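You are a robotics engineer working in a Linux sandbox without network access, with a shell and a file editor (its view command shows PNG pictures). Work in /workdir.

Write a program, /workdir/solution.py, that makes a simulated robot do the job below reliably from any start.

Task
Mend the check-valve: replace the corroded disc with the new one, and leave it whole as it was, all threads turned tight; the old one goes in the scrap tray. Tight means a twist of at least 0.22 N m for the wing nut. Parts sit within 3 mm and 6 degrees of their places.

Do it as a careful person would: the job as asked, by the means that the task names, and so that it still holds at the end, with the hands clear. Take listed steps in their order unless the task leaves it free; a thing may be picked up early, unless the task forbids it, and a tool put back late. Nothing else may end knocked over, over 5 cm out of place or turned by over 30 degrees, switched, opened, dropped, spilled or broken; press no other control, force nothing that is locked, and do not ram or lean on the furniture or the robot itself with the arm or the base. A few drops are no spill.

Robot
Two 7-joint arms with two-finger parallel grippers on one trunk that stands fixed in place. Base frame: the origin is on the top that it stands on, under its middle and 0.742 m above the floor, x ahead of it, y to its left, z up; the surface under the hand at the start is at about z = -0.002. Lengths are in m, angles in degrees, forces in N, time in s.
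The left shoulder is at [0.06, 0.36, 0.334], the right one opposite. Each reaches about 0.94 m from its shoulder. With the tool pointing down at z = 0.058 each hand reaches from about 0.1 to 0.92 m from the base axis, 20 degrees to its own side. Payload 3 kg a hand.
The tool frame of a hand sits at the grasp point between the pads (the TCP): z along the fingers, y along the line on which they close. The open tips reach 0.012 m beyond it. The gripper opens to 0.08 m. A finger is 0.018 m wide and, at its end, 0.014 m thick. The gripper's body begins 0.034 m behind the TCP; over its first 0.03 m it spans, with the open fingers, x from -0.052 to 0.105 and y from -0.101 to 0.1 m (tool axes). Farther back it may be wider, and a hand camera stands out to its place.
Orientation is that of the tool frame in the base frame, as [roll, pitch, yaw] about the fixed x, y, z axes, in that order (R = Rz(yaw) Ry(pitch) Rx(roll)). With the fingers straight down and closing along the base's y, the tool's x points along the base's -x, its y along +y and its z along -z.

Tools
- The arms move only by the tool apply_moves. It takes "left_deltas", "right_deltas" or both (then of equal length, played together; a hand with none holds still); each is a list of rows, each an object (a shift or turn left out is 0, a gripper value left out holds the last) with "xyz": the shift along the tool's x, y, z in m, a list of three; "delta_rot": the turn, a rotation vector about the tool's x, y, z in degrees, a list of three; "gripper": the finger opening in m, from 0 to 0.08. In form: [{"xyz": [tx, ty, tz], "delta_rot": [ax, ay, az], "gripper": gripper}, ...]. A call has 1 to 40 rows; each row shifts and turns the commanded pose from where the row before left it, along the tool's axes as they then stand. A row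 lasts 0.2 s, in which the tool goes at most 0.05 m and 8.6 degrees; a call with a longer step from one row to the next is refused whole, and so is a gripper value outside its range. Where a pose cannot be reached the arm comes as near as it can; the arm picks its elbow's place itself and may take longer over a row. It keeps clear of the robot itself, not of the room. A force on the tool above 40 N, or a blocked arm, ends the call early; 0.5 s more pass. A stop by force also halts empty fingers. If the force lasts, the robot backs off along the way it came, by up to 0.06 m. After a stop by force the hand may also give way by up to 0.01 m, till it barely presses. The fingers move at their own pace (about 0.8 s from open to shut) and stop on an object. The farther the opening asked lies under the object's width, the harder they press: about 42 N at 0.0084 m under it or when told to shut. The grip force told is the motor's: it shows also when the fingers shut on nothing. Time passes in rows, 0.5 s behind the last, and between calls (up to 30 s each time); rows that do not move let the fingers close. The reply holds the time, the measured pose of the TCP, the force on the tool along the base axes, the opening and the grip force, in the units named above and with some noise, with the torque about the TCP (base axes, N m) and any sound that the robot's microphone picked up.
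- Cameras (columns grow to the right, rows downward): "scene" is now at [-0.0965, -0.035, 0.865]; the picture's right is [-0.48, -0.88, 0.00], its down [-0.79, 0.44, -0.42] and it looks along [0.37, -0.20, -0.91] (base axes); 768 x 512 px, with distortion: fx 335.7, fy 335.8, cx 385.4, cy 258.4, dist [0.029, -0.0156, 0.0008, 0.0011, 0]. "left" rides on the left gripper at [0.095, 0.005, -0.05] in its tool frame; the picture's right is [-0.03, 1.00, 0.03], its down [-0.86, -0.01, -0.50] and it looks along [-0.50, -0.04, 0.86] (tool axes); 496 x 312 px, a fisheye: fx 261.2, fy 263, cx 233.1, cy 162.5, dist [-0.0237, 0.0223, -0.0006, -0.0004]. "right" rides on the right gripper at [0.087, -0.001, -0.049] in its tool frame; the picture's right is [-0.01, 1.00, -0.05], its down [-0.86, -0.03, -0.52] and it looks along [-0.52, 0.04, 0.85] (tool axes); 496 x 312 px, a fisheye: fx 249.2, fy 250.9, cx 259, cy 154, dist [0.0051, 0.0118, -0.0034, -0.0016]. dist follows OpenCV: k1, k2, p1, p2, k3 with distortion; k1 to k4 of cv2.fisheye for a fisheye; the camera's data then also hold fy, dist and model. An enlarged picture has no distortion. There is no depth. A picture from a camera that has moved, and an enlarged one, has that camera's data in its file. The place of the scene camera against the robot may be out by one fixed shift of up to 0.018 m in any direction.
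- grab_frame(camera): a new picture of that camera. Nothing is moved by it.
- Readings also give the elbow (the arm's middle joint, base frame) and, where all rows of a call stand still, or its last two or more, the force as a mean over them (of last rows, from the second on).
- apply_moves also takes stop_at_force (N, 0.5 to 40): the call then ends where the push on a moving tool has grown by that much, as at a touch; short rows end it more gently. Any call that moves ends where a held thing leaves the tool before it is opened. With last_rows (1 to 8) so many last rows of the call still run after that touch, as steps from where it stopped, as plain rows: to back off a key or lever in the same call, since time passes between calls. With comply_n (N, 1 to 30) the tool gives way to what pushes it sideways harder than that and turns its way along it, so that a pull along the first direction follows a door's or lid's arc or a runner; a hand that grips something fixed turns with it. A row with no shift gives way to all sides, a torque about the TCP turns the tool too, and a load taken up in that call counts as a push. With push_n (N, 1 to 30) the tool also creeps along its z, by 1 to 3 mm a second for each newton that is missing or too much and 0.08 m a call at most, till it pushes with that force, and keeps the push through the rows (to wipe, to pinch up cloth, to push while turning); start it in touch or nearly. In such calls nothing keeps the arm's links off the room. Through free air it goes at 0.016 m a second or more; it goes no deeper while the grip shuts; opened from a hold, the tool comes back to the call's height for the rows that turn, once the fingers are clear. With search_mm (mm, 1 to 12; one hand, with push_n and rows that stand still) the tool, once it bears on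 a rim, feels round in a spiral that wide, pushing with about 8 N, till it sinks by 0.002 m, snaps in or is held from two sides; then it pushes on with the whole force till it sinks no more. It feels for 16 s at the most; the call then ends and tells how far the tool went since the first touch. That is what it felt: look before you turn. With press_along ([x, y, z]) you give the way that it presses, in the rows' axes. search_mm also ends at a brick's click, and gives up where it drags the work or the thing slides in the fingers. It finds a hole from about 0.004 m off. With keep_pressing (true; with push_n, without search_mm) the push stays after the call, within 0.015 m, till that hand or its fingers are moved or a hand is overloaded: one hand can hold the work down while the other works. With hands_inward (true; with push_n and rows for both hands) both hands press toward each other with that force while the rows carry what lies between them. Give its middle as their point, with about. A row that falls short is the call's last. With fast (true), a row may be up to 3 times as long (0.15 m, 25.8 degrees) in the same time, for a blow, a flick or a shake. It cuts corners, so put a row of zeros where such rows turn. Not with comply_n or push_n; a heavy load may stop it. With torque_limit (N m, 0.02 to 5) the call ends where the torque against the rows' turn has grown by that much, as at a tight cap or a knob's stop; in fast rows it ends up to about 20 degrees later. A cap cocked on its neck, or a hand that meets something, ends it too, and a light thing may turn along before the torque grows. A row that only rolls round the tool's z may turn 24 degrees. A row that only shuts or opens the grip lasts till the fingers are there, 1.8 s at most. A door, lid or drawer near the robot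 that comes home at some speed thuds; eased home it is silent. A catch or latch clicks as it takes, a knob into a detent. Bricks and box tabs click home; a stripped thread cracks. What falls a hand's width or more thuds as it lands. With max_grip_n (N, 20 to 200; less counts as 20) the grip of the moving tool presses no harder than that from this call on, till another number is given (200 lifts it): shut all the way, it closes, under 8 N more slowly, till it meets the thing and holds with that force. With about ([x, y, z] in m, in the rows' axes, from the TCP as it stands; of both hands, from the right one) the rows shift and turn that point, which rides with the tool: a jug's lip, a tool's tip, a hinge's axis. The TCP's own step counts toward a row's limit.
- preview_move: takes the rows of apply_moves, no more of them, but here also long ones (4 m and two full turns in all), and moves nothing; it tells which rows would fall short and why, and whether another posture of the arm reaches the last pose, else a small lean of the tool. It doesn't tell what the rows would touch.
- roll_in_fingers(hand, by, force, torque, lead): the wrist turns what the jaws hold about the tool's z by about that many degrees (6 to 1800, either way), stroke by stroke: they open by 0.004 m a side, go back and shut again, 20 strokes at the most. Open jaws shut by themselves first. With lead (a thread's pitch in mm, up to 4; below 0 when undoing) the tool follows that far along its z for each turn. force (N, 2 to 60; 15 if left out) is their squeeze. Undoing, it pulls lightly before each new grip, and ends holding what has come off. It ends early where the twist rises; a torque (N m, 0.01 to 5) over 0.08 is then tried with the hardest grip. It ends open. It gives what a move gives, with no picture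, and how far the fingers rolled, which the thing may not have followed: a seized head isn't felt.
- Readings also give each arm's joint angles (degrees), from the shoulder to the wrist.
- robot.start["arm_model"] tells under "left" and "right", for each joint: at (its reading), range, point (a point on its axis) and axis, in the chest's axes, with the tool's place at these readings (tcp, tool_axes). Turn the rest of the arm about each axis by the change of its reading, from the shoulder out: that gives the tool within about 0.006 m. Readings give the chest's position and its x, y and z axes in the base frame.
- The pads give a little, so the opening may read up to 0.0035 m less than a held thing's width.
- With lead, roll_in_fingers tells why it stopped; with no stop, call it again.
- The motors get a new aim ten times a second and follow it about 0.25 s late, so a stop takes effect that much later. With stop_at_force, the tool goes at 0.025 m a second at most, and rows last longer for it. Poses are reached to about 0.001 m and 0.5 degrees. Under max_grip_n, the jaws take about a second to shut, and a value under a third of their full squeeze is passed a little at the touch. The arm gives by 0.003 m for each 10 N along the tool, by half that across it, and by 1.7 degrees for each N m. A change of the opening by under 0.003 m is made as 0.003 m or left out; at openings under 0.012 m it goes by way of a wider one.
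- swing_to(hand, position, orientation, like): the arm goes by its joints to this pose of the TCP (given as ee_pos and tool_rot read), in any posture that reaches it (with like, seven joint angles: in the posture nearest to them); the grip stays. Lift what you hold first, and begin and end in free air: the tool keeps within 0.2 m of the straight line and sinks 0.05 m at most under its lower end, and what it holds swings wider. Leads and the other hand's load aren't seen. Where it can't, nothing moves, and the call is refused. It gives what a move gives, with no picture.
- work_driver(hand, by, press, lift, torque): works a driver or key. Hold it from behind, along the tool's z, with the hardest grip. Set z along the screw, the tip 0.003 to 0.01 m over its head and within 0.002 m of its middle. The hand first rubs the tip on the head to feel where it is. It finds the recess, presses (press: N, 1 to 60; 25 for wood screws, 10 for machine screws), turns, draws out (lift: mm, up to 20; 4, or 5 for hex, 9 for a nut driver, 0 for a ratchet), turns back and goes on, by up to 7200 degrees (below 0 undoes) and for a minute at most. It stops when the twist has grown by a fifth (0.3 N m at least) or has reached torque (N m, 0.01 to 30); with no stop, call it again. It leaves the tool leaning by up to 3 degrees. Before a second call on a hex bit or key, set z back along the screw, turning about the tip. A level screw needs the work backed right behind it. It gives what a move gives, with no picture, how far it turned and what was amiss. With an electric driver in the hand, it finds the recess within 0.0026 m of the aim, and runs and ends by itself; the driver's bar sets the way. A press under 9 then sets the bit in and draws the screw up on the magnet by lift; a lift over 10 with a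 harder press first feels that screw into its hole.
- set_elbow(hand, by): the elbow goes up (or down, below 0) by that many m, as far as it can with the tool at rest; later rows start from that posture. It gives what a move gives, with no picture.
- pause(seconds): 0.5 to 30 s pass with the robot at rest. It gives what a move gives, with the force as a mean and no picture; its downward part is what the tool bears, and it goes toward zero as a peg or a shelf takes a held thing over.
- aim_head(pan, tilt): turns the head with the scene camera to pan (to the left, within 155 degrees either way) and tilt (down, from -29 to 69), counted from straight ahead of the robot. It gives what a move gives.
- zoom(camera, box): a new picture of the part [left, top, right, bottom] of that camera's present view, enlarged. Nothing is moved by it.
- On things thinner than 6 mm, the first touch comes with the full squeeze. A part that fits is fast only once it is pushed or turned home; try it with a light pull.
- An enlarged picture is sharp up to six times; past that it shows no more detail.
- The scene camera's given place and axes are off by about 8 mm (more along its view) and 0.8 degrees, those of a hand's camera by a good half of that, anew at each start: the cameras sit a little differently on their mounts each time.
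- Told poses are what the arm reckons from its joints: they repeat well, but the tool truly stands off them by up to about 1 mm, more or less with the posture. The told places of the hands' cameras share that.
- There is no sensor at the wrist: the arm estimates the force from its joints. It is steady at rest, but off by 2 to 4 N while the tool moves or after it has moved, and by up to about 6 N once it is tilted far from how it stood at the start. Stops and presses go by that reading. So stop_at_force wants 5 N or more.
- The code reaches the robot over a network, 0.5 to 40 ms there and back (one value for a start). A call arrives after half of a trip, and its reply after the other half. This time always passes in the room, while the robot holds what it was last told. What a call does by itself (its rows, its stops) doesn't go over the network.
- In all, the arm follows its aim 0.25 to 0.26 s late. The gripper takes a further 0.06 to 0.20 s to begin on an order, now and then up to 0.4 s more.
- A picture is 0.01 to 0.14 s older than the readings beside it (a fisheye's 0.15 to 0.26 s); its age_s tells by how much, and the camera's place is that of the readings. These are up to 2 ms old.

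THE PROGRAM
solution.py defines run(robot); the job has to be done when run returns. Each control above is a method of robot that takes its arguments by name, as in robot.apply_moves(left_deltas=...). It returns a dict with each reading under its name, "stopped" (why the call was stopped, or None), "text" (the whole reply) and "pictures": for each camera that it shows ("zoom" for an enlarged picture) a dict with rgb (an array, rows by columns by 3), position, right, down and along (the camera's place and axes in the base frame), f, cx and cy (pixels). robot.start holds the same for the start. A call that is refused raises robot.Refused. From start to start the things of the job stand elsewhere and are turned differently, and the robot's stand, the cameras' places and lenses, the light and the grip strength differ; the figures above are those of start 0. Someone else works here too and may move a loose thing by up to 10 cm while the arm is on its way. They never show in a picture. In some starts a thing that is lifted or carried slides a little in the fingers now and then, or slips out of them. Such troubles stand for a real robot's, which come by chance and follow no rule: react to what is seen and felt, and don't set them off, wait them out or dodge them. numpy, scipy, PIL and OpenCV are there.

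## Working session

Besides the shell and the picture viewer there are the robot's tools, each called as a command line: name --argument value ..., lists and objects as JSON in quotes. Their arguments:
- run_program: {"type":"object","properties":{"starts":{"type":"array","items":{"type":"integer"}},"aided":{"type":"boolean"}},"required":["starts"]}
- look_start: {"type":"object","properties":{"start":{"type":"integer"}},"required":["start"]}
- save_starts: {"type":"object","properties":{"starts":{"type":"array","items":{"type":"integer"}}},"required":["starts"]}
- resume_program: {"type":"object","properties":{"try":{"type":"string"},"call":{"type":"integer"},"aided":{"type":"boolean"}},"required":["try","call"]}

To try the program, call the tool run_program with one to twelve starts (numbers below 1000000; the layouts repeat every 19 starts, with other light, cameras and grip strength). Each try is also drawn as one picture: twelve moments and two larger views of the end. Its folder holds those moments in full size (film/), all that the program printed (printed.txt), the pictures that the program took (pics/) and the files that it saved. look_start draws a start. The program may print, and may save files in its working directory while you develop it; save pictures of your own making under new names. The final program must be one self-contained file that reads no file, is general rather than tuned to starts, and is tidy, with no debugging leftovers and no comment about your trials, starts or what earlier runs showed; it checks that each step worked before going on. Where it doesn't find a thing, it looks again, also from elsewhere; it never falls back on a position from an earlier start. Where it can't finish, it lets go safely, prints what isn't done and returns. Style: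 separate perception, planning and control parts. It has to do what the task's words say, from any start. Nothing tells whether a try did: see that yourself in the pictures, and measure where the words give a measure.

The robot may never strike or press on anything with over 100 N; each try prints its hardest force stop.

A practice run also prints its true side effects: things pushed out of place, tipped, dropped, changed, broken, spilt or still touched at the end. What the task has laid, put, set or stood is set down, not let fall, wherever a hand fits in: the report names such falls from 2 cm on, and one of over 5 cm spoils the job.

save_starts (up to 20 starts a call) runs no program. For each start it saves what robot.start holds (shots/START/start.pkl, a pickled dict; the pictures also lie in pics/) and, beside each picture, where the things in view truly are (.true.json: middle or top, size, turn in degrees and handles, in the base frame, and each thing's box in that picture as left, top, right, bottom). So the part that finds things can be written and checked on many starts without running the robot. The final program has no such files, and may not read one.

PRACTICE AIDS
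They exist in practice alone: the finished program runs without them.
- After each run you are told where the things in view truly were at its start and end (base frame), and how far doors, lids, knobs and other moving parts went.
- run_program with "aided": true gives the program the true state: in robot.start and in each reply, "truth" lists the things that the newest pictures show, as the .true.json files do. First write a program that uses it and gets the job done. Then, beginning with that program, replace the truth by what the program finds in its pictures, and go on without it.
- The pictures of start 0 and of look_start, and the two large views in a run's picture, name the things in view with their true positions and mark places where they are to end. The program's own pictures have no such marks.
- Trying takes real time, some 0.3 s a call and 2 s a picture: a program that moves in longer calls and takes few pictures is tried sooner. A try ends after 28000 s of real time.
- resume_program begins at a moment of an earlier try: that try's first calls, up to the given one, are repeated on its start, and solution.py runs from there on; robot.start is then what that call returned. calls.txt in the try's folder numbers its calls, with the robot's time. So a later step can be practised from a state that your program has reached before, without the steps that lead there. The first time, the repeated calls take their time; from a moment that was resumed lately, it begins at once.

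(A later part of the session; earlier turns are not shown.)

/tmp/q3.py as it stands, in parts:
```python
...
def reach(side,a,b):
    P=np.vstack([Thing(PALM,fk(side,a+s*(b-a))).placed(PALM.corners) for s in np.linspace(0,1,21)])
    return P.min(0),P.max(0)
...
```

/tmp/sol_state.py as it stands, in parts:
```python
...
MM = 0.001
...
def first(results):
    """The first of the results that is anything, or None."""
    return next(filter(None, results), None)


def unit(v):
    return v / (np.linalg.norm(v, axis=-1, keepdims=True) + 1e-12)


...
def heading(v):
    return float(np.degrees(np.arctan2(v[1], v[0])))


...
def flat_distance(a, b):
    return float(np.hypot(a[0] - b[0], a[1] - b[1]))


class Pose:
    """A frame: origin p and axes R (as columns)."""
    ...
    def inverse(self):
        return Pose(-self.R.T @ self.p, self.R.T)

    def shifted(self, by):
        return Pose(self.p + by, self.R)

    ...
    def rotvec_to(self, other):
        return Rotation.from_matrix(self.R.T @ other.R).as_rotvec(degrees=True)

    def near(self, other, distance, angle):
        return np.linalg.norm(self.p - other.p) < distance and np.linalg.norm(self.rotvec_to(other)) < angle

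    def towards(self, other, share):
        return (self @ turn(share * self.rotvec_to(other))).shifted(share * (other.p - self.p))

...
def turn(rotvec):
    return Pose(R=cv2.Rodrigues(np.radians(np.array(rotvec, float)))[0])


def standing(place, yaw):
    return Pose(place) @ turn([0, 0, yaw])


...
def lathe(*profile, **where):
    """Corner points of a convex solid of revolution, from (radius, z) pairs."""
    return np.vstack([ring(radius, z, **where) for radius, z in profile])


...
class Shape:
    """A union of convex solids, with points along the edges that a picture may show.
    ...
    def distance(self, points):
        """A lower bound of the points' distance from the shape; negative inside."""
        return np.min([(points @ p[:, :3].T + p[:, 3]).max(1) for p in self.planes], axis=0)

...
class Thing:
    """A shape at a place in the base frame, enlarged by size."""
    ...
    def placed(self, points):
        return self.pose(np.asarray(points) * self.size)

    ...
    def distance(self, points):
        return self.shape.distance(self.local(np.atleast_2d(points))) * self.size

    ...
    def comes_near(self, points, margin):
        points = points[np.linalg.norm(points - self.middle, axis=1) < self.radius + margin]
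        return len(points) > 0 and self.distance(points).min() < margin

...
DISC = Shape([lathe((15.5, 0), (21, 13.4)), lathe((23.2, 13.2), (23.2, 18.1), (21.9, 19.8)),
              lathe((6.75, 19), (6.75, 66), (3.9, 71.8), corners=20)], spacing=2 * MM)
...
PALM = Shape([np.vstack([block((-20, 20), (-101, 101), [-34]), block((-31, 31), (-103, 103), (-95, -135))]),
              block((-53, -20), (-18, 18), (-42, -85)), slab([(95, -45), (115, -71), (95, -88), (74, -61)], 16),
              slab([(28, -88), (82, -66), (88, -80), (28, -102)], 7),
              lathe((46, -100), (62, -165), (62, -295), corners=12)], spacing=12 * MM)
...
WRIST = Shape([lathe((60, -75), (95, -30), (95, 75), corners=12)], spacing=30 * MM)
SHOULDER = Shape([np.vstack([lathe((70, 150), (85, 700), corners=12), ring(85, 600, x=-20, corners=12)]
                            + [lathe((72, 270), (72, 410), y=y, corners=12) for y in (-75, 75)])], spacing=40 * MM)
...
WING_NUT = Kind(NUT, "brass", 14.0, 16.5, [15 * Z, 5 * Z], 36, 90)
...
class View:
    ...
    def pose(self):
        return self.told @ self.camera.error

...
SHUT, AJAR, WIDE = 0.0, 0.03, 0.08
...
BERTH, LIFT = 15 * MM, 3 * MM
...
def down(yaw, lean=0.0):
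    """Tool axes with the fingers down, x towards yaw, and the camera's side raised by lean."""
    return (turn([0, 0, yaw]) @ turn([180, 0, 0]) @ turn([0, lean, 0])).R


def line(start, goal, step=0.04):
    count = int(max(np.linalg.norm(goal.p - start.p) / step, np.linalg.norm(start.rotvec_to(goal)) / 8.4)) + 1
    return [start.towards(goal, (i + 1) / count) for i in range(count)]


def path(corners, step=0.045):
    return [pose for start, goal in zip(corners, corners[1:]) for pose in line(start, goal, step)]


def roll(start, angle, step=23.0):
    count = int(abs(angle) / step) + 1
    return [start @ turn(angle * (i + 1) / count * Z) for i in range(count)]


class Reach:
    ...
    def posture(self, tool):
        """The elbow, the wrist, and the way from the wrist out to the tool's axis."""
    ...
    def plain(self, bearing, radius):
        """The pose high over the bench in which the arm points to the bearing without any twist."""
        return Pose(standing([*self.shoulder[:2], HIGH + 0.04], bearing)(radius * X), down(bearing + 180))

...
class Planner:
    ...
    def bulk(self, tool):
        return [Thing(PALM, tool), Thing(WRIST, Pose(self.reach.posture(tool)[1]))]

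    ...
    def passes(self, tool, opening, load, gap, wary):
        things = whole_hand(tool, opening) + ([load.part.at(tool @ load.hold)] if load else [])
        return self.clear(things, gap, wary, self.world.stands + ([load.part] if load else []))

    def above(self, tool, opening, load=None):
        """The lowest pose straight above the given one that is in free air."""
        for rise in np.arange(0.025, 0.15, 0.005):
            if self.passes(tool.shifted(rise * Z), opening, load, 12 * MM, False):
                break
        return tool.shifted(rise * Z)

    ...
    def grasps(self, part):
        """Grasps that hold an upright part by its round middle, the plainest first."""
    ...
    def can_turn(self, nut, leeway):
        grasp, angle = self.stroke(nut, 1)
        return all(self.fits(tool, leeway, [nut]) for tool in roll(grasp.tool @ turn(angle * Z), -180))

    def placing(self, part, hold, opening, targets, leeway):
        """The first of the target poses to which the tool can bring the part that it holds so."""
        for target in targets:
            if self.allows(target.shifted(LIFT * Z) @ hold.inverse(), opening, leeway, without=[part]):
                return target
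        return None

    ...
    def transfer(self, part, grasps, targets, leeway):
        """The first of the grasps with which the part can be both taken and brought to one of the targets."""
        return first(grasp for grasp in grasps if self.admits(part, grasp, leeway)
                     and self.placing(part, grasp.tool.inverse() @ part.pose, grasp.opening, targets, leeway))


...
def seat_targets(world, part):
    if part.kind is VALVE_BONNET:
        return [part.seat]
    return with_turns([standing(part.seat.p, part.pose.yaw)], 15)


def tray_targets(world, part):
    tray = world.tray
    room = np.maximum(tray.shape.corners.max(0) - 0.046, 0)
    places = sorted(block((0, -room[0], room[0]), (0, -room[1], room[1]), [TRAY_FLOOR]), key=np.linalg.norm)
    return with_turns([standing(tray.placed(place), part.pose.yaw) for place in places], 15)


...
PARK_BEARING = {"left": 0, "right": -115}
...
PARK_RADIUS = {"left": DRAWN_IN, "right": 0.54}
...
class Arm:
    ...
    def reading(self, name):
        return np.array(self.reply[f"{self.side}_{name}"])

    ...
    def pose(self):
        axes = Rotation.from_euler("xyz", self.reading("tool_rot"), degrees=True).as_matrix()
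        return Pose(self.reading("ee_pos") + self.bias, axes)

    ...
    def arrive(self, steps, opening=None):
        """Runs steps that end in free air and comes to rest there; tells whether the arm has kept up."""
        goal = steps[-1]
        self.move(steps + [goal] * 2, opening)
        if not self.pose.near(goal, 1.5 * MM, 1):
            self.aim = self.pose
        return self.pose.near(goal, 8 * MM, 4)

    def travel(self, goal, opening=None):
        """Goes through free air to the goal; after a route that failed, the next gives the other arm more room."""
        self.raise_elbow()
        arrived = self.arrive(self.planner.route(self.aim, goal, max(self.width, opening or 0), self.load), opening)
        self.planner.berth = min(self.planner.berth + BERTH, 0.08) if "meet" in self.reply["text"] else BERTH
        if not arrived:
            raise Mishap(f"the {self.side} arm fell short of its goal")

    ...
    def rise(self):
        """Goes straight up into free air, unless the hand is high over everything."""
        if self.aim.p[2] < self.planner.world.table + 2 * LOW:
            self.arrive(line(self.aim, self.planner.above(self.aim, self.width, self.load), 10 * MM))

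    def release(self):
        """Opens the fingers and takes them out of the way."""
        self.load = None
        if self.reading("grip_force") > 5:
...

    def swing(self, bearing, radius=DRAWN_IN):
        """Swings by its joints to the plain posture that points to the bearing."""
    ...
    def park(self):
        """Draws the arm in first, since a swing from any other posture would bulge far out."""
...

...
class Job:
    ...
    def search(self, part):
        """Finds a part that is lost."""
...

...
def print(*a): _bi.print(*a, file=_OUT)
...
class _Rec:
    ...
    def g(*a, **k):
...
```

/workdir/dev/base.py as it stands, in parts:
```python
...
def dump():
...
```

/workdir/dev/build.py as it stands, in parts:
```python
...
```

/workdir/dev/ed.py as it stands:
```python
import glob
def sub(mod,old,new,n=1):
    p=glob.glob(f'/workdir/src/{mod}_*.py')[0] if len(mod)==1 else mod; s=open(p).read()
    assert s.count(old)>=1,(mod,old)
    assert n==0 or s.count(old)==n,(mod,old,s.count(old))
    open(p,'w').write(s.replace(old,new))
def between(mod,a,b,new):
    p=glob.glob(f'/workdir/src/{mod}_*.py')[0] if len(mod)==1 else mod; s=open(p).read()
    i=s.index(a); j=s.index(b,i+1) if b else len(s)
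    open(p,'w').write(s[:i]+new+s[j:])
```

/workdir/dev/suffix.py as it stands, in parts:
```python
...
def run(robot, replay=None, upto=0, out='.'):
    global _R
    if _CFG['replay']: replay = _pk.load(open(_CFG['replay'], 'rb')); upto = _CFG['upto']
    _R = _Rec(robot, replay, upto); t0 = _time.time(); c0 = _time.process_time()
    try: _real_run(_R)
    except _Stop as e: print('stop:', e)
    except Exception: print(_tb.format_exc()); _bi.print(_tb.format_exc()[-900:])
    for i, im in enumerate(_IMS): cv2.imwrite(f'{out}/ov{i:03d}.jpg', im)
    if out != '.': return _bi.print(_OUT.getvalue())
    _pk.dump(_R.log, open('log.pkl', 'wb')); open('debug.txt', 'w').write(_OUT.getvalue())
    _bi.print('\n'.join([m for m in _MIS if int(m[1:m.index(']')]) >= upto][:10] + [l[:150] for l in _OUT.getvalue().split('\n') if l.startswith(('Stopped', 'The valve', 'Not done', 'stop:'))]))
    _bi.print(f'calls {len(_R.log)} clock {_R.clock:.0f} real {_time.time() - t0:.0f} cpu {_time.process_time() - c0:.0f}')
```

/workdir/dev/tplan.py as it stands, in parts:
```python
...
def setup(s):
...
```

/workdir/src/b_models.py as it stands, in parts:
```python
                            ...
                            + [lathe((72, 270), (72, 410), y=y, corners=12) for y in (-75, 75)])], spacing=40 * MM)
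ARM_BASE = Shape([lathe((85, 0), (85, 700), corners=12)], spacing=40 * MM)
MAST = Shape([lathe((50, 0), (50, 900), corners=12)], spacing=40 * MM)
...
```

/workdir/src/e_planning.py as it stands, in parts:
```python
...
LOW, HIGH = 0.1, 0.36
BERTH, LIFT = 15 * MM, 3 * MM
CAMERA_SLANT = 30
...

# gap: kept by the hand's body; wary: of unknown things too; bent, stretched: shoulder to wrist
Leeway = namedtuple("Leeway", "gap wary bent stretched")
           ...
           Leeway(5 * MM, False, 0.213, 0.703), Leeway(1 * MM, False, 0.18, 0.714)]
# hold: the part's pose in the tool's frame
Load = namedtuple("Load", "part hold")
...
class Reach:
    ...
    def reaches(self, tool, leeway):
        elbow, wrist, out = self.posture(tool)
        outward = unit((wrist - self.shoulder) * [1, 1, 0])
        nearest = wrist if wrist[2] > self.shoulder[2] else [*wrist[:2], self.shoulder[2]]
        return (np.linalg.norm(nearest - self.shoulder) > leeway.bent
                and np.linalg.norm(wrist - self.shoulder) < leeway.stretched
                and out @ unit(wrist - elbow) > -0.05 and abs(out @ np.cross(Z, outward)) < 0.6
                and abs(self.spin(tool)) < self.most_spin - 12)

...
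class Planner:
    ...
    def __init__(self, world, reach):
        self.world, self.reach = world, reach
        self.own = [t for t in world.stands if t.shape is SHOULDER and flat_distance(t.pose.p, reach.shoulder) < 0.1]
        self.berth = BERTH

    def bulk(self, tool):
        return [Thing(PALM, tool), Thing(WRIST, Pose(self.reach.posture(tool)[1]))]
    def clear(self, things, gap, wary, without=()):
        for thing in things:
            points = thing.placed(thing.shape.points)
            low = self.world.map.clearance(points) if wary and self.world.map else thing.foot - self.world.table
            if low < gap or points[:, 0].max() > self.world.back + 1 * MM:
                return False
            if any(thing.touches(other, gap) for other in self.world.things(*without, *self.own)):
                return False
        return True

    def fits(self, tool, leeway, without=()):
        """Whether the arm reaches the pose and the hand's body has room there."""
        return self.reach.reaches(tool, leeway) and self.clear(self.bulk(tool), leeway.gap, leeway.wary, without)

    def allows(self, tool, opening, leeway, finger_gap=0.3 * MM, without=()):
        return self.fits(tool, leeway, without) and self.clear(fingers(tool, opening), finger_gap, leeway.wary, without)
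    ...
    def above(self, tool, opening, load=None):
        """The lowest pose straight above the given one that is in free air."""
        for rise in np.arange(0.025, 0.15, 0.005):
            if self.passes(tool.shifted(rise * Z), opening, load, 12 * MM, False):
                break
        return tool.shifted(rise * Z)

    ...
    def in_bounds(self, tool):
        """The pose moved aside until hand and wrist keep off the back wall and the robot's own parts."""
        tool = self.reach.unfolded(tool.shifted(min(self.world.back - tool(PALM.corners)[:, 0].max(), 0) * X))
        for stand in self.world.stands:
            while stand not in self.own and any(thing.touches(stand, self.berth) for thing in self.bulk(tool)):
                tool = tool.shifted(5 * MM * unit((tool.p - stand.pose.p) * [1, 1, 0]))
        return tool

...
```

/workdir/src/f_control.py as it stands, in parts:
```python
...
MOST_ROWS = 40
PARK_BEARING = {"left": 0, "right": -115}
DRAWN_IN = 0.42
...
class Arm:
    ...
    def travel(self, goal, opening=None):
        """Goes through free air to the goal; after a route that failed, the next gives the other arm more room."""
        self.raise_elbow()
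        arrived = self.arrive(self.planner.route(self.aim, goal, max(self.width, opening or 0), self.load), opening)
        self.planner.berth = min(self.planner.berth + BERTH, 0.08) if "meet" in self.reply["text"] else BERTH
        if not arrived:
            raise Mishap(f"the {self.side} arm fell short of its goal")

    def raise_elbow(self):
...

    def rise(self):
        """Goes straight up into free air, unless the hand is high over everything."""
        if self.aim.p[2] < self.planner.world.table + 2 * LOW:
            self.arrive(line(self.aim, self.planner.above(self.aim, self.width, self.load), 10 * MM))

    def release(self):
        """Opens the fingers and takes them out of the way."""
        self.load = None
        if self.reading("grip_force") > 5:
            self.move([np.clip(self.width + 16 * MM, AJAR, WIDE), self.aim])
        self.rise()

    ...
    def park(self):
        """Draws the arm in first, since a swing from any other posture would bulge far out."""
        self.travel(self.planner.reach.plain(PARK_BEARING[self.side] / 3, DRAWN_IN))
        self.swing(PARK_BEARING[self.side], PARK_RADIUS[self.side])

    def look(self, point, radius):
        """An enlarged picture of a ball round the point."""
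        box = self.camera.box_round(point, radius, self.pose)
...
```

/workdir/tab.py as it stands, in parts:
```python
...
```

```bash
cd /workdir/dev && cat > probe.py <<'E'
def _probe(robot):
    job = Job(robot); arm = job.arm; job.idle.park(); out = []
    rs = job.idle.planner.reach.shoulder
    home = Pose([.42, -.25, .33], down(-60 + 180)); arm.travel(home, AJAR)
    for like in ([-115, -20, 0, 130, 0, 70, 0], [0, 0, -115, 110, 0, 70, 0], [-155, 0, 40, 110, 0, 70, 0]):
        r = robot.swing_to(hand='right', position=job.idle.planner.reach.plain(-115, .54 if like[0] == -115 else .56).p.tolist(), orientation=[180, 0, 65], like=like)
        _bi.print(like, r['right_joint angles'], r['right_elbow'], r['stopped'])
        rng = np.random.default_rng(0)
        for i in range(130):
            b, z, spin = rng.uniform(-35, 70), rng.uniform(.03, .25), rng.uniform(-130, 130)
            p = standing([*rs[:2], z], b)(.33 * X); q = standing([*rs[:2], z], b)(.09 * X)
            o = heading((p + q) / 2 - arm.planner.reach.shoulder)
            lean = rng.choice([0, 0, 15, 30]) if b > 0 else rng.choice([20, 30, 40])
            R = (turn(o * Z) @ turn(-lean * Y)).R @ down(180 - spin)
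            a = Pose(p, R); mid = home.towards(a, .5)
            steps = [home, mid, a] + [Pose(p + (q - p) * (k + 1) / 30, R) for k in range(30)]
            rows = [{'xyz': s.inverse()(t.p).tolist(), 'delta_rot': s.rotvec_to(t).tolist()} for s, t in zip(steps, steps[1:])]
            try: t = robot.preview_move(left_deltas=rows)['text']
            except robot.Refused as e: t = 'refused ' + str(e)
            out.append((like, r['right_joint angles'], b, z, spin, lean, [(s.p, s.R) for s in steps], t))
            if i < 3 and like[0] == -115: _bi.print(t[:600])
    _pk.dump(out, open('probe.pkl', 'wb'))
_real_run = _probe
E
cd .. && python3 dev/build.py extra=dev/probe.py
```

```text
1791 lines
```

run_program --starts '[9]' --aided true

```text
start 9: the program ran to its end; ended at 32 s after 396 calls; force stops 0; side effects: none; picture: runs/040_start9/film.png
truly, at the start (base frame, m): new disc middle [0.405, -0.091, 0.027], turned -158.0 degrees; valve bonnet middle [0.404, -0.222, 0.083], turned -85.0 degrees; wing nut middle [0.399, -0.166, 0.083], turned -85.0 degrees; wing nut middle [0.409, -0.278, 0.085], turned -178.0 degrees; scrap tray top [0.356, -0.437, -0.005], turned -64.0 degrees; valve leaflet middle [0.638, -0.092, 0.121], turned -89.0 degrees; scrap tray middle [0.356, -0.437, 0.006], turned -64.0 degrees; clamping nut middle [0.417, -0.645, 0.0], turned -92.0 degrees; clamping nut middle [0.349, -0.646, 0.0], turned -76.0 degrees; channel plate middle [0.411, -0.78, 0.008], turned -93.0 degrees; channel plate middle [0.335, -0.788, 0.008], turned -85.0 degrees; channel plate middle [0.531, -0.775, 0.008], turned -85.0 degrees; plate rest middle [0.386, -0.803, -0.001], turned -88.0 degrees; channel plate middle [0.275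, -0.805, 0.008], turned -85.0 degrees
truly, at the end (base frame, m): new disc middle [0.405, -0.091, 0.027], turned -158.0 degrees; valve bonnet middle [0.404, -0.222, 0.083], turned -85.0 degrees; wing nut middle [0.399, -0.166, 0.083], turned -85.0 degrees; wing nut middle [0.409, -0.278, 0.085], turned -178.0 degrees; scrap tray top [0.356, -0.437, -0.005], turned -64.0 degrees; valve leaflet middle [0.638, -0.092, 0.121], turned -89.0 degrees; scrap tray middle [0.356, -0.437, 0.006], turned -64.0 degrees
[-115, -20, 0, 130, 0, 70, 0] [-108.4, -3.8, -6.5, 112.8, -0.3, 70.8, 0.5] [0.0321, -0.4151, 0.6549] None
left hand would fall short: row 18, 19, 20, 21, 22, 23, 24, 25, 26, 27, 28, 29, 30, 31, 32 (row 18: the arm would meet the robot's body; short by 0.005 m and 0.0 degrees; no clear posture reaches the last pose from here)
left hand would fall short: row 28, 29, 30, 31, 32 (row 28: the arm would meet the other arm; short by 0.007 m and 0.0 degrees; no clear posture reaches the last pose from here)
left hand would fall short: row 27, 28, 29, 30, 31, 32 (row 27: the arm would meet the other arm; short by 0.007 m and 0.0 degrees; no clear posture reaches the last pose from here)
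[0, 0, -115, 110, 0, 70, 0] [-64.5, -0.1, -50.5, 108.5, -0.1, 71.7, 0.3] [0.025, -0.4342, 0.6501] None
[-155, 0, 40, 110, 0, 70, 0] [-64.4, -0.1, -50.4, 108.4, -0.1, 71.8, 0.3] [0.025, -0.4342, 0.6501] None

calls 397 clock 28 real 158 cpu 1
```

```bash
cd /workdir/dev && cat > tprobe.py <<'E'
import sys,re,pickle; sys.path[:0]=['/workdir/src','/workdir/dev']
from tplan import *
w,PL,*_=setup(9); P=PL['left']
def dist(a,b): return min(a.distance(b.placed(b.shape.points)).min(),b.distance(a.placed(a.shape.points)).min())
def contacts(run):
    res=[]
    for like,J,b,z,spin,lean,steps,t in pickle.load(open(f'/workdir/runs/{run}/probe.pkl','rb')):
        m=re.search(r'\(row (\d+): ([^;]*); short by ([\d.]+) m and ([\d.]+)',t)
        if not m: res.append((J[0],b,z,spin,lean,None,'none')); continue
        k=int(m[1]); why=m[2]
        if k<4: res.append((J[0],b,z,spin,lean,None,'early '+why)); continue
        a,c=Pose(*steps[k-1]),Pose(*steps[k]); tool=c.shifted(unit(a.p-c.p)*float(m[3]))
        res.append((J[0],b,z,spin,lean,tool,why))
    return res
if __name__=='__main__':
    R=contacts('040_start9'); import collections; print(collections.Counter(r[-1] for r in R[:260]))
    rs=PL['right'].reach.shoulder; rows=[]
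    for r,r2 in zip(R[:130],R[130:260]):
        J,b,z,spin,lean,tool,why=r
        if tool is None or 'meet' not in why: continue
        d=[[dist(t,s)*1e3 for s in (w.stands[0],w.stands[3],w.stands[4])] for t in P.bulk(tool)]
        rows.append((np.min(d),f"b{b:4.0f} z{z:.2f} spin{spin:5.0f} lean{lean:3d} r{flat_distance(tool.p,rs):.3f} r64 {flat_distance(r2[5].p,rs) if r2[5] else 0:.3f} {why[-4:]} {np.array(d).round().astype(int).ravel()}"))
    rows.sort()
    print(np.array([r[0] for r in rows]).round())
    for r in rows[:10]+rows[-25:]: print(r[1])
E
python3 tprobe.py
```

```text
Counter({'the arm would meet the other arm': 156, "the arm would meet the robot's body": 78, 'early the arm is stretched': 18, 'early the arm would meet the other arm': 8})
[-64. -61. -60. -56. -55. -41. -40. -40. -38. -38. -36. -34. -33. -31.
 -31. -31. -31. -31. -29. -29. -29. -27. -25. -25. -25. -25. -23. -23.
 -22. -21. -21. -21. -21. -20. -20. -19. -19. -18. -18. -17. -17. -17.
 -17. -16. -16. -16. -16. -16. -15. -15. -15. -15. -14. -14. -13. -13.
 -13. -12. -11. -11. -11. -10. -10. -10.  -9.  -9.  -8.  -8.  -8.  -8.
  -8.  -6.  -5.  -5.  -5.  -5.  -4.  -4.  -4.  -2.  -1.  -1.  -1.  -0.
  -0.   0.   1.   2.   2.   4.   4.   5.   5.   5.   6.   6.   6.   9.
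   9.   9.  10.  11.  11.  11.  11.  12.  13.  13.  15.  16.  16.  16.
  16.  18.  18.  19.  19.]
b  -7 z0.21 spin  -85 lean 40 r0.175 r64 0.213  arm [125 -35 -64 127  42  34]
b  10 z0.14 spin  124 lean 15 r0.144 r64 0.196  arm [171  -6 -61 124  20  14]
b  22 z0.13 spin  112 lean 15 r0.126 r64 0.181 body [120 -15 -60  94  24  22]
b  42 z0.15 spin  113 lean  0 r0.137 r64 0.192  arm [122 -25 -56  94  19  13]
b -11 z0.17 spin -108 lean 40 r0.168 r64 0.212 body [126 -25 -55 131  32  27]
b -11 z0.11 spin  -21 lean 40 r0.179 r64 0.179  arm [141 -30 -41 138  33  32]
b  25 z0.12 spin  128 lean  0 r0.159 r64 0.196  arm [193  -3 -40 136  22  13]
b  26 z0.13 spin  -63 lean 30 r0.130 r64 0.142 body [ 82 -28 -40  57  74  69]
b   3 z0.16 spin  -46 lean 30 r0.182 r64 0.193  arm [148   4 -38 126  54  45]
b -21 z0.19 spin    7 lean 30 r0.233 r64 0.306  arm [211  14 -38 214  16  -5]
b  70 z0.11 spin  -86 lean  0 r0.197 r64 0.197 body [ 52   7  11   5 102  90]
b  38 z0.23 spin   84 lean  0 r0.169 r64 0.198  arm [158  24   5 105  43  29]
b  67 z0.05 spin  -12 lean  0 r0.164 r64 0.164 body [62  6  7 26 69 63]
b  22 z0.05 spin  -24 lean  0 r0.202 r64 0.202 body [159  13   6 159  52  42]
b  62 z0.06 spin   23 lean 15 r0.148 r64 0.148 body [71 18 38  6 98 90]
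b  45 z0.05 spin   32 lean  0 r0.159 r64 0.176 body [118  15   9  85  41  39]
b  24 z0.09 spin  -67 lean 30 r0.175 r64 0.175 body [98 17  9 68 92 91]
b   7 z0.07 spin -106 lean  0 r0.197 r64 0.234 body [262  13   9 200  23  10]
b  64 z0.07 spin   92 lean  0 r0.190 r64 0.190 body [65 10 13 24 91 84]
b  -1 z0.07 spin   45 lean 30 r0.194 r64 0.194 body [163  11  27 143  49  44]
b  -8 z0.06 spin   55 lean 40 r0.189 r64 0.189 body [141  11  24 138  44  46]
b  53 z0.11 spin  -45 lean  0 r0.200 r64 0.200 body [76 11 17 56 87 77]
b  67 z0.03 spin   95 lean  0 r0.197 r64 0.197 body [ 58  11  18  14 100  92]
b  32 z0.09 spin -119 lean  0 r0.207 r64 0.207 body [192  12  13 127  70  59]
b  59 z0.05 spin   51 lean  0 r0.159 r64 0.159 body [99 13 14 47 58 56]
b  57 z0.05 spin   54 lean  0 r0.159 r64 0.159 body [109  13  14  53  56  54]
b  26 z0.07 spin    7 lean 30 r0.195 r64 0.195 body [102  15  29  70 106 105]
b  56 z0.04 spin  -31 lean  0 r0.205 r64 0.205 body [83 16 21 45 96 91]
b  26 z0.04 spin   55 lean 15 r0.157 r64 0.157 body [137  16  27  92  53  54]
b  17 z0.12 spin   31 lean 30 r0.181 r64 0.181 body [115  16  25  87  82  80]
b  44 z0.05 spin  -19 lean  0 r0.207 r64 0.207 body [104  16  25  86  80  78]
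b  36 z0.11 spin   20 lean 30 r0.161 r64 0.161 body [ 75  18  34  37 112 106]
b  26 z0.10 spin   45 lean 30 r0.151 r64 0.151 body [91 18 30 61 84 83]
b  41 z0.05 spin  -38 lean 15 r0.199 r64 0.199 body [102  19  39  55 109 109]
b -22 z0.05 spin -112 lean 40 r0.274 r64 0.266 body [210  60  43 229  34  19]
```

```bash
cd /workdir/dev && cat > /tmp/q.py <<'E'
import sys; sys.path.insert(0,'.')
from tprobe import *
import glob
R=contacts('040_start9'); rs=PL['right'].reach.shoulder
subs=[Shape([s],scale=1,spacing=.006) for s in PALM.solids]
def show(tool):
    parts=[Thing(s,tool) for s in subs]+P.bulk(tool)[1:]
    cam=tool([.095,0,-.066])
    return f"base {np.array([dist(t,w.stands[3])*1e3 for t in parts]).round().astype(int)} sh {np.array([dist(t,w.stands[4])*1e3 for t in parts]).round().astype(int)} cam r{flat_distance(cam,rs):.3f} b{heading(cam-rs):.0f} z{cam[2]:.2f}", np.array([min(dist(t,s) for s in w.stands[3:]) for t in parts])
for J,b,z,spin,lean,tool,why in R[:130]:
    if tool is None: continue
    s,d=show(tool)
    if d[2]<.06: print(f"b{b:4.0f} z{z:.2f} spin{spin:5.0f} lean{lean:3d}",why[-4:],s)
print()
seen=[]
for f in sorted(glob.glob('/workdir/runs/0[23][0-9]_*/debug.txt')):
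    ev=re.findall(r'\[(\d+)\] apply_moves left hand out of reach[^\n]*?row (\d+): the arm would meet the (other arm|robot)',open(f).read())
    if not ev: continue
    L=pickle.load(open(f.replace('debug.txt','log.pkl'),'rb'))
    for n,row,why in ev:
        nm,k,r=L[int(n)]
        tool=Pose(r['left_ee_pos'],Rotation.from_euler('xyz',r['left_tool_rot'],degrees=True).as_matrix())
        if any(tool.near(t,.01,5) for t in seen) or tool.p[1]>0: continue
        seen.append(tool); print(f[14:25],n,why,tool.p,f'tilt {180-tool.tilt:.0f} spin {P.reach.spin(tool):.0f}',show(tool)[0],round(r['right_joint angles'][0]))
E
python3 /tmp/q.py
```

```text
b  32 z0.09 spin -119 lean  0 body base [ 85 135  11  27  60  70] sh [ 74 125  13  36  40  59] cam r0.117 b21 z0.16
b  -4 z0.12 spin -123 lean 30 body base [17 76 10 24 32 41] sh [30 80 -9  6  8 32] cam r0.120 b-22 z0.21
b -21 z0.19 spin    7 lean 30  arm base [ 14  95  97 101  45  16] sh [-39  45  59  54   2  -5] cam r0.203 b9 z0.20
b   3 z0.16 spin  -46 lean 30  arm base [ 3 70 13 27 36 54] sh [-39  45  21  33  20  45] cam r0.117 b40 z0.18
b -11 z0.17 spin -108 lean 40 body base [ 15  65 -25  -5  11  32] sh [  4  55 -56 -41 -10  27] cam r0.081 b-27 z0.24
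b  52 z0.20 spin  -68 lean 30  arm base [-26  53  36  51  43 117] sh [-24  53  32  43  47 103] cam r0.151 b97 z0.24
b  12 z0.21 spin  -70 lean 30  arm base [30 87 -4 15 47 72] sh [-11  53  -1  21  35  62] cam r0.101 b45 z0.25
b   7 z0.07 spin -106 lean  0 body base [ 60 113  12  35  51  23] sh [46 96 23 37  9 10] cam r0.119 b-13 z0.14
b  64 z0.11 spin -103 lean  0 body base [ 7 70  9 19 16 63] sh [-3 70  7 26 11 54] cam r0.110 b99 z0.18
b  42 z0.17 spin -123 lean  0  arm base [ 53 103 -30  -4  22  44] sh [ 42  93 -31  -4   8  36] cam r0.074 b34 z0.23
b  24 z0.09 spin  -67 lean 30 body base [22 81 17 29 59 92] sh [ 8 80 35 47 60 91] cam r0.122 b62 z0.13
b  58 z0.08 spin  -98 lean 30  arm base [ 10  61  16  25  52 128] sh [ 19  75  35  44  64 120] cam r0.125 b100 z0.14
b   8 z0.23 spin -119 lean  0  arm base [ 52 103  33  42  63  35] sh [ 38  89 -18   4  22  17] cam r0.148 b-16 z0.30
b  44 z0.22 spin  -66 lean 30  arm base [-10  53  37  46  52 115] sh [-16  60  37  50  54 103] cam r0.147 b87 z0.26
b -16 z0.12 spin -114 lean 40 body base [13 73  9 22 22 23] sh [25 75 -5  7 -6 18] cam r0.115 b-33 z0.19
b  16 z0.25 spin  -82 lean  0  arm base [ 97 151  19  38  74  55] sh [ 50 102  -6  18  35  38] cam r0.123 b22 z0.31
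b -11 z0.11 spin  -21 lean 40  arm base [-30  55  25  34  19  33] sh [-41  46  51  53   4  32] cam r0.129 b29 z0.10
b  43 z0.22 spin  -94 lean  0  arm base [ 28  80 -26  -5  11  36] sh [-12  60 -24  -2  -5  25] cam r0.080 b73 z0.28
b  46 z0.16 spin -106 lean  0  arm base [ 50 102 -22   6  29  53] sh [ 21  78 -14  13  16  45] cam r0.085 b63 z0.22
b   9 z0.16 spin  -98 lean  0  arm base [ 63 116  -9  17  41  20] sh [ 29  80 -34 -12  -1   4] cam r0.098 b-6 z0.22
b -22 z0.19 spin  -57 lean 40  arm base [41 92 -1 20 29 13] sh [-16  50 -22  -6 -10  -1] cam r0.105 b-10 z0.21
b -17 z0.18 spin  -36 lean 20  arm base [37 88 18 35 35  9] sh [-17  50   2  17  -9 -12] cam r0.127 b8 z0.21
b  -0 z0.24 spin  -78 lean 20  arm base [ 99 150  22  40  78  57] sh [ 50 102 -19  10  38  41] cam r0.131 b5 z0.29
b  48 z0.15 spin  -72 lean 30 body base [-29  42  20  35  31 103] sh [-30  41  25  34  38  94] cam r0.129 b98 z0.20
b  33 z0.16 spin -111 lean 15  arm base [ 54  95 -29  -1  38  68] sh [ 34  86 -29   0  31  60] cam r0.074 b41 z0.24
b  60 z0.11 spin  -68 lean 30  arm base [-14  50  55  64  61 137] sh [ -2  70  72  81  71 127] cam r0.177 b97 z0.14
b  26 z0.13 spin  -63 lean 30 body base [-28  47  -3  14  20  74] sh [-40  41   9  18  24  69] cam r0.101 b82 z0.17
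b  20 z0.12 spin -119 lean  0  arm base [ 36  87 -11  11  25  23] sh [ 26  77 -22  -3  -7  11] cam r0.094 b-7 z0.19
b  -7 z0.21 spin  -85 lean 40  arm base [ 41  92 -35 -10  21  42] sh [ -6  50 -64 -37  -2  34] cam r0.069 b-0 z0.26

029_start9/ 225 robot [ 0.168 -0.258  0.098] tilt 10 spin 3 base [ 39  17 107  89  33  54] sh [ 51  26 112 106  31  49] cam r0.249 b52 z0.15 -108
029_start9/ 227 robot [ 0.17  -0.257  0.044] tilt 10 spin 6 base [41 20 98 92 36 55] sh [ 57  37 150 118  38  56] cam r0.251 b52 z0.09 -108
029_start9/ 237 robot [ 0.173 -0.259  0.034] tilt 10 spin 7 base [ 40  20 105  94  36  52] sh [ 57  39 157 119  40  53] cam r0.252 b51 z0.08 -108
034_start41 139 other arm [ 0.275 -0.414  0.162] tilt 23 spin -148 base [ 38  97  92 100 112  57] sh [24 83 34 44 57 21] cam r0.198 b-30 z0.26 -109
039_start57 270 other arm [ 0.257 -0.291  0.184] tilt 1 spin 89 base [ 37  59 112 100  63  55] sh [-12  57  89  74  30  38] cam r0.282 b5 z0.25 -105
039_start58 154 other arm [ 0.287 -0.426  0.169] tilt 30 spin -149 base [ 49 118 112 121 116  55] sh [22 81 54 63 64 23] cam r0.220 b-28 z0.27 -108
039_start58 156 other arm [ 0.279 -0.423  0.152] tilt 30 spin -148 base [ 41 111 104 111 108  47] sh [18 83 47 56 60 18] cam r0.211 b-28 z0.26 -108
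039_start58 283 other arm [ 0.282 -0.417  0.167] tilt 31 spin -149 base [ 47 115 113 123 116  56] sh [20 81 53 63 65 27] cam r0.218 b-26 z0.27 -108
039_start58 407 other arm [ 0.291 -0.41   0.169] tilt 29 spin -150 base [ 50 118 115 124 121  65] sh [24 85 55 64 72 35] cam r0.220 b-25 z0.27 -107
039_start60 162 other arm [ 0.272 -0.404  0.163] tilt 22 spin -149 base [ 41  99  85  94 107  56] sh [27 85 27 37 54 23] cam r0.191 b-28 z0.26 -106
```

```bash
cd /workdir/dev && cat > /tmp/q.py <<'E'
import sys; sys.path.insert(0,'.')
from tprobe import *
S=pickle.load(open('/workdir/shots/0/start.pkl','rb'))
chest=Pose(S["chest position"], np.transpose(S["chest axes"]))
def joints(side,q):
    M=S['arm_model'][side]; T=Pose(); out=[]
    for p,a,q0,qi in zip(M['point'],M['axis'],M['at'],q):
        out.append((chest@T)(p)); T=T@Pose(p)@turn(np.array(a)*(qi-q0))@Pose(-np.array(p))
    return np.array(out)
print(S['arm_model']['left']['range'])
for run,n in (('034_start41',139),('039_start58',154),('039_start58',156),('039_start58',283),('039_start58',407),('039_start60',162)):
    r=pickle.load(open(f'/workdir/runs/{run}/log.pkl','rb'))[n][2]
    tool=Pose(r['left_ee_pos'],Rotation.from_euler('xyz',r['left_tool_rot'],degrees=True).as_matrix())
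    J=joints('left',r['left_joint angles']); e,wr,out=P.reach.posture(tool)
    outward=unit((wr-P.reach.shoulder)*[1,1,0])
    print(J[3],J[4],J[6],'model',e,wr,'side lean',round(tool.R[:,2]@np.cross(Z,outward),2),'out side',round(out@np.cross(Z,outward),2), round(dist(Thing(WRIST,Pose(J[4])),w.stands[4])*1e3))
E
python3 /tmp/q.py
```

```text
[[-164.0, 164.0], [-99.0, 99.0], [-164.0, 164.0], [6.0, 174.0], [-164.0, 164.0], [-33.0, 179.0], [-209.0, 119.0]]
[0.216 0.095 0.443] [ 0.298 -0.274  0.337] [ 0.301 -0.386  0.254] model [0.158 0.074 0.457] [ 0.28  -0.282  0.345] side lean -0.34 out side 0.26 40
[0.209 0.097 0.459] [ 0.29  -0.262  0.322] [ 0.309 -0.382  0.255] model [0.155 0.078 0.468] [ 0.274 -0.271  0.331] side lean -0.36 out side 0.43 42
[0.209 0.097 0.457] [ 0.282 -0.258  0.305] [ 0.302 -0.378  0.238] model [0.152 0.076 0.466] [ 0.264 -0.269  0.315] side lean -0.35 out side 0.45 38
[0.202 0.099 0.47 ] [ 0.284 -0.255  0.322] [ 0.307 -0.372  0.252] model [0.155 0.082 0.476] [ 0.272 -0.264  0.331] side lean -0.39 out side 0.46 42
[0.194 0.098 0.476] [ 0.29  -0.254  0.332] [ 0.315 -0.369  0.257] model [0.158 0.084 0.479] [ 0.28  -0.261  0.337] side lean -0.37 out side 0.41 47
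[0.217 0.101 0.458] [ 0.293 -0.265  0.338] [ 0.297 -0.376  0.255] model [0.155 0.079 0.471] [ 0.275 -0.273  0.346] side lean -0.33 out side 0.27 43
```

```bash
cd /workdir && python3 - <<'E'
import cv2,glob,numpy as np
F=sorted(glob.glob('runs/03[89]_*/film.png'))+['runs/037_start54/film.png','runs/037_start56/film.png','runs/034_start51/film.png']
ims=[]
for f in F:
    im=cv2.imread(f)[600:,640:]; im=(255*(cv2.resize(im,(320,200),interpolation=cv2.INTER_AREA)/255.)**.55).astype(np.uint8); cv2.putText(im,f[14:16],(3,15),0,.5,(0,255,255),1); ims.append(im)
while len(ims)%4: ims.append(ims[0]*0)
cv2.imwrite('pics/v.png',np.vstack([np.hstack(ims[i:i+4]) for i in range(0,len(ims),4)]))
E
```

```text
(no output)
```

View /workdir/pics/v.png

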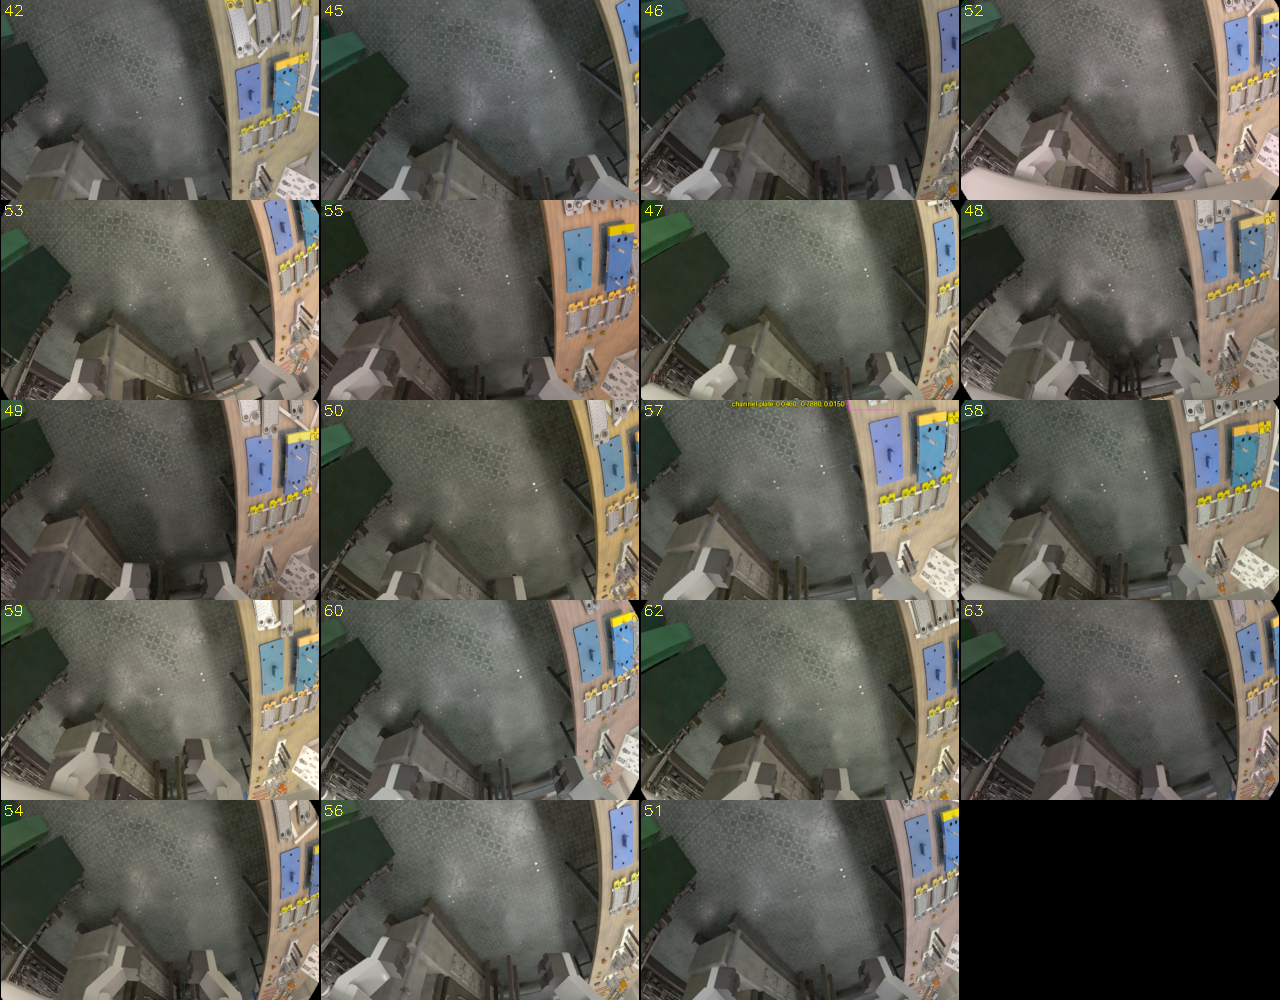

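```bash
cd /workdir/dev && cat > /tmp/e2.py <<'E'
from ed import *
sub('f','"right": -115}','"right": -135}')
sub('b','ARM_BASE = Shape([lathe((85, 0), (85, 700), corners=12)], spacing=40 * MM)','ARM_BASE = Shape([lathe((100, 0), (100, 150), corners=12), lathe((85, 0), (85, 700), corners=12)], spacing=40 * MM)')
between('e','# gap: kept by','# hold: the part','''# gap: kept by the hand's body; wary: of unknown things too; bent, stretched: shoulder to wrist; spin: kept spare
Leeway = namedtuple("Leeway", "gap wary bent stretched spin")
LEEWAYS = [Leeway(12 * MM, True, 0.23, 0.69, 30), Leeway(5 * MM, True, 0.213, 0.703, 30),
           Leeway(5 * MM, False, 0.213, 0.703, 20), Leeway(1 * MM, False, 0.18, 0.714, 12)]
''')
sub('e','self.most_spin - 12)','self.most_spin - leeway.spin)')
sub('e','''        self.berth = BERTH

''','''        self.berth, self.unreached = BERTH, []

''')
sub('e','''        """Whether the arm reaches the pose and the hand's body has room there."""
''','''        """Whether the arm reaches the pose and the hand's body has room there."""
        if leeway.wary and any(Pose([*tool.p[:2], goal.p[2]], tool.R).near(goal, 0.04, 25) for goal in self.unreached):
            return False
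''')
sub('f','''        if not arrived:
''','''        if not arrived:
            self.planner.unreached.append(goal)
''')
sub('f','''        self.swing(PARK_BEARING[self.side], PARK_RADIUS[self.side])
''','''        self.swing(PARK_BEARING[self.side], PARK_RADIUS[self.side])
        shoulder = self.planner.own
        shoulder.pose = standing(shoulder.pose.p, self.planner.reach.swing_sense * self.reading("joint angles")[0])
''')
sub('e','''        self.own = [t for t in world.stands if t.shape is SHOULDER and flat_distance(t.pose.p, reach.shoulder) < 0.1]
''','''        self.own = first(t for t in world.stands if t.shape is SHOULDER and t.comes_near(reach.shoulder[None], 0))
''')
sub('e','*without, *self.own)','*without, self.own)'); sub('e','stand not in self.own','stand is not self.own')
E
python3 -c "import sys; sys.path.insert(0,'.'); exec(open('/tmp/e2.py').read())"
python3 - <<'E'
s=open('/workdir/dev/tplan.py').read()
s=s[:s.index("if __name__")]+'''def dist(a,b): return min(a.distance(b.placed(b.shape.points)).min(),b.distance(a.placed(a.shape.points)).min())
if __name__=='__main__':
  for s in range(19):
    w,PL,nuts,bon,old,new=setup(s); w.stands[4].pose=standing(w.stands[4].pose.p,float(sys.argv[1]))
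    o=f'{s:2d}'
    t0=time.time()
    for part,tg,parts in [(nuts[0],seat_targets(w,nuts[0]),nuts+[bon,new]),(nuts[1],seat_targets(w,nuts[1]),nuts+[bon,new]),(bon,seat_targets(w,bon),[new,bon]),(old,tray_targets(w,old),[new,old]),(new,seat_targets(w,new),[new])]:
        w.parts=parts; r='NONE'
        for k,h in itertools.product(range(4),('left','right')):
            P=PL[h]; g=P.transfer(part,P.grasps(part),tg,LEEWAYS[k])
            if part.kind is WING_NUT and not P.can_turn(part,LEEWAYS[k]): continue
            if g:
                hold=g.tool.inverse()@part.pose; t=P.placing(part,hold,g.opening,tg,LEEWAYS[k])@hold.inverse()
                tools=[x.shifted(z*Z) for z in (0,.025) for x in roll(g.tool@turn((90-P.reach.spin(g.tool))*Z),-180,5)] if part.kind is WING_NUT else [g.tool,t]
                d=np.min([[min(dist(b,x) for x in w.stands if x is not P.own) for b in P.bulk(tl)] for tl in tools],0)
                r=f'{h[0]}{k} L{180-g.tool.tilt:2.0f} d{min(d[0]*1e3,99):2.0f},{min(d[1]*1e3,99):2.0f}'+(f' s{P.reach.spin(g.tool):.0f},{P.reach.spin(t):.0f}' if part.shape is DISC else ''); break
        o+=f' | {part.name} {r}'
    print(o,round(time.time()-t0,1))
'''
open('/workdir/dev/tplan.py','w').write(s)
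E
python3 tplan.py -127
```

```text
 0 | nut l0 L 0 d54,99 | nut l1 L 0 d 5,46 | b l0 L 0 d64,84 | o l0 L30 d22,27 s-59,-132 | n l0 L 0 d54,20 s0,3 1.7
 1 | nut l0 L 0 d95,99 | nut l0 L 0 d45,76 | b l0 L 0 d89,99 | o l0 L22 d27,20 s-29,131 | n l0 L 0 d80,99 s-60,-65 1.4
 2 | nut l0 L 0 d55,99 | nut l0 L 0 d24,44 | b l0 L 0 d61,72 | o r0 L22 d62,66 s37,27 | n l0 L 0 d82,72 s30,21 1.4
 3 | nut l0 L 0 d76,99 | nut l0 L 0 d36,70 | b l0 L 0 d88,99 | o l0 L12 d30,22 s-16,-45 | n l0 L 0 d99,99 s35,23 1.0
 4 | nut l0 L 0 d70,99 | nut r3 L 0 d63,33 | b l0 L 0 d61,78 | o r0 L12 d81,79 s34,13 | n l0 L 0 d58,78 s-1,-7 1.3
 5 | nut l0 L 0 d98,99 | nut l0 L 0 d63,95 | b l0 L 0 d99,99 | o r0 L12 d76,60 s34,15 | n l0 L 0 d99,99 s17,11 1.5
 6 | nut l0 L 0 d96,99 | nut l0 L 0 d59,99 | b l0 L 0 d99,99 | o r0 L22 d65,52 s36,33 | n l0 L 0 d93,85 s-4,-5 1.8
 7 | nut l0 L 0 d99,99 | nut l0 L 0 d94,99 | b l0 L 0 d99,99 | o l0 L22 d47,45 s-30,127 | n l0 L 0 d52,57 s-2,15 1.3
 8 | nut l0 L 0 d99,99 | nut l0 L 0 d90,99 | b l0 L 0 d99,99 | o l0 L12 d50,42 s-14,-33 | n l0 L 0 d99,99 s7,14 0.9
 9 | nut l0 L 0 d99,99 | nut l0 L 0 d99,99 | b l0 L 0 d99,99 | o l0 L22 d36,45 s-30,103 | n l0 L 0 d99,99 s7,1 1.3
10 | nut l0 L 0 d84,99 | nut l0 L 0 d40,66 | b l0 L 0 d74,99 | o r0 L22 d72,57 s36,31 | n l0 L 0 d89,86 s4,9 1.6
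11 | nut l0 L 0 d87,99 | nut l0 L 0 d46,68 | b l0 L 0 d82,99 | o r0 L12 d81,78 s34,13 | n l0 L 0 d66,99 s-70,-81 1.4
12 | nut l0 L 0 d84,99 | nut l0 L 0 d53,81 | b l0 L 0 d90,99 | o r0 L12 d82,51 s34,26 | n l0 L 0 d44,51 s-4,10 1.4
13 | nut l0 L 0 d99,99 | nut l0 L 0 d78,99 | b l0 L 0 d99,99 | o l0 L22 d59,59 s-29,109 | n l0 L 0 d99,91 s4,13 1.3
14 | nut l0 L 0 d99,99 | nut l0 L 0 d72,99 | b l0 L 0 d99,99 | o l0 L12 d44,37 s-16,-31 | n l0 L 0 d94,99 s-84,-93 0.9
15 | nut l0 L 0 d99,99 | nut l0 L 0 d85,99 | b l0 L 0 d99,99 | o l0 L22 d62,58 s-30,131 | n l0 L12 d25,14 s-32,-17 1.3
16 | nut l0 L 0 d80,99 | nut r0 L 0 d79,52 | b l0 L 0 d82,97 | o r0 L12 d92,91 s33,16 | n l0 L 0 d66,97 s5,-5 1.2
17 | nut l0 L 0 d98,99 | nut l0 L 0 d54,88 | b l0 L 0 d91,99 | o l0 L12 d28,15 s-17,-31 | n l0 L 0 d99,99 s59,55 0.9
18 | nut l0 L 0 d99,99 | nut l0 L 0 d99,99 | b l0 L 0 d99,99 | o l0 L12 d99,99 s-15,-6 | n l0 L 0 d64,50 s6,16 0.9
```

```bash
cd /workdir/dev && python3 - <<'E'
import sys; sys.path.insert(0,'.')
from ed import *
between('f','    def rise(','    def release(','''    def rise(self):
        """Goes straight up into free air, unless the hand is there already."""
        if not self.planner.passes(self.aim, self.width, self.load, FREE_AIR, False):
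            self.arrive(line(self.aim, self.planner.above(self.aim, self.width, self.load), 10 * MM))

''')
sub('e','opening, load, 12 * MM, False)','opening, load, FREE_AIR, False)')
sub('e','BERTH, LIFT = 15 * MM, 3 * MM','BERTH, FREE_AIR, LIFT = 15 * MM, 12 * MM, 3 * MM')
E
cd .. && python3 dev/build.py
```

```text
1796 lines
```

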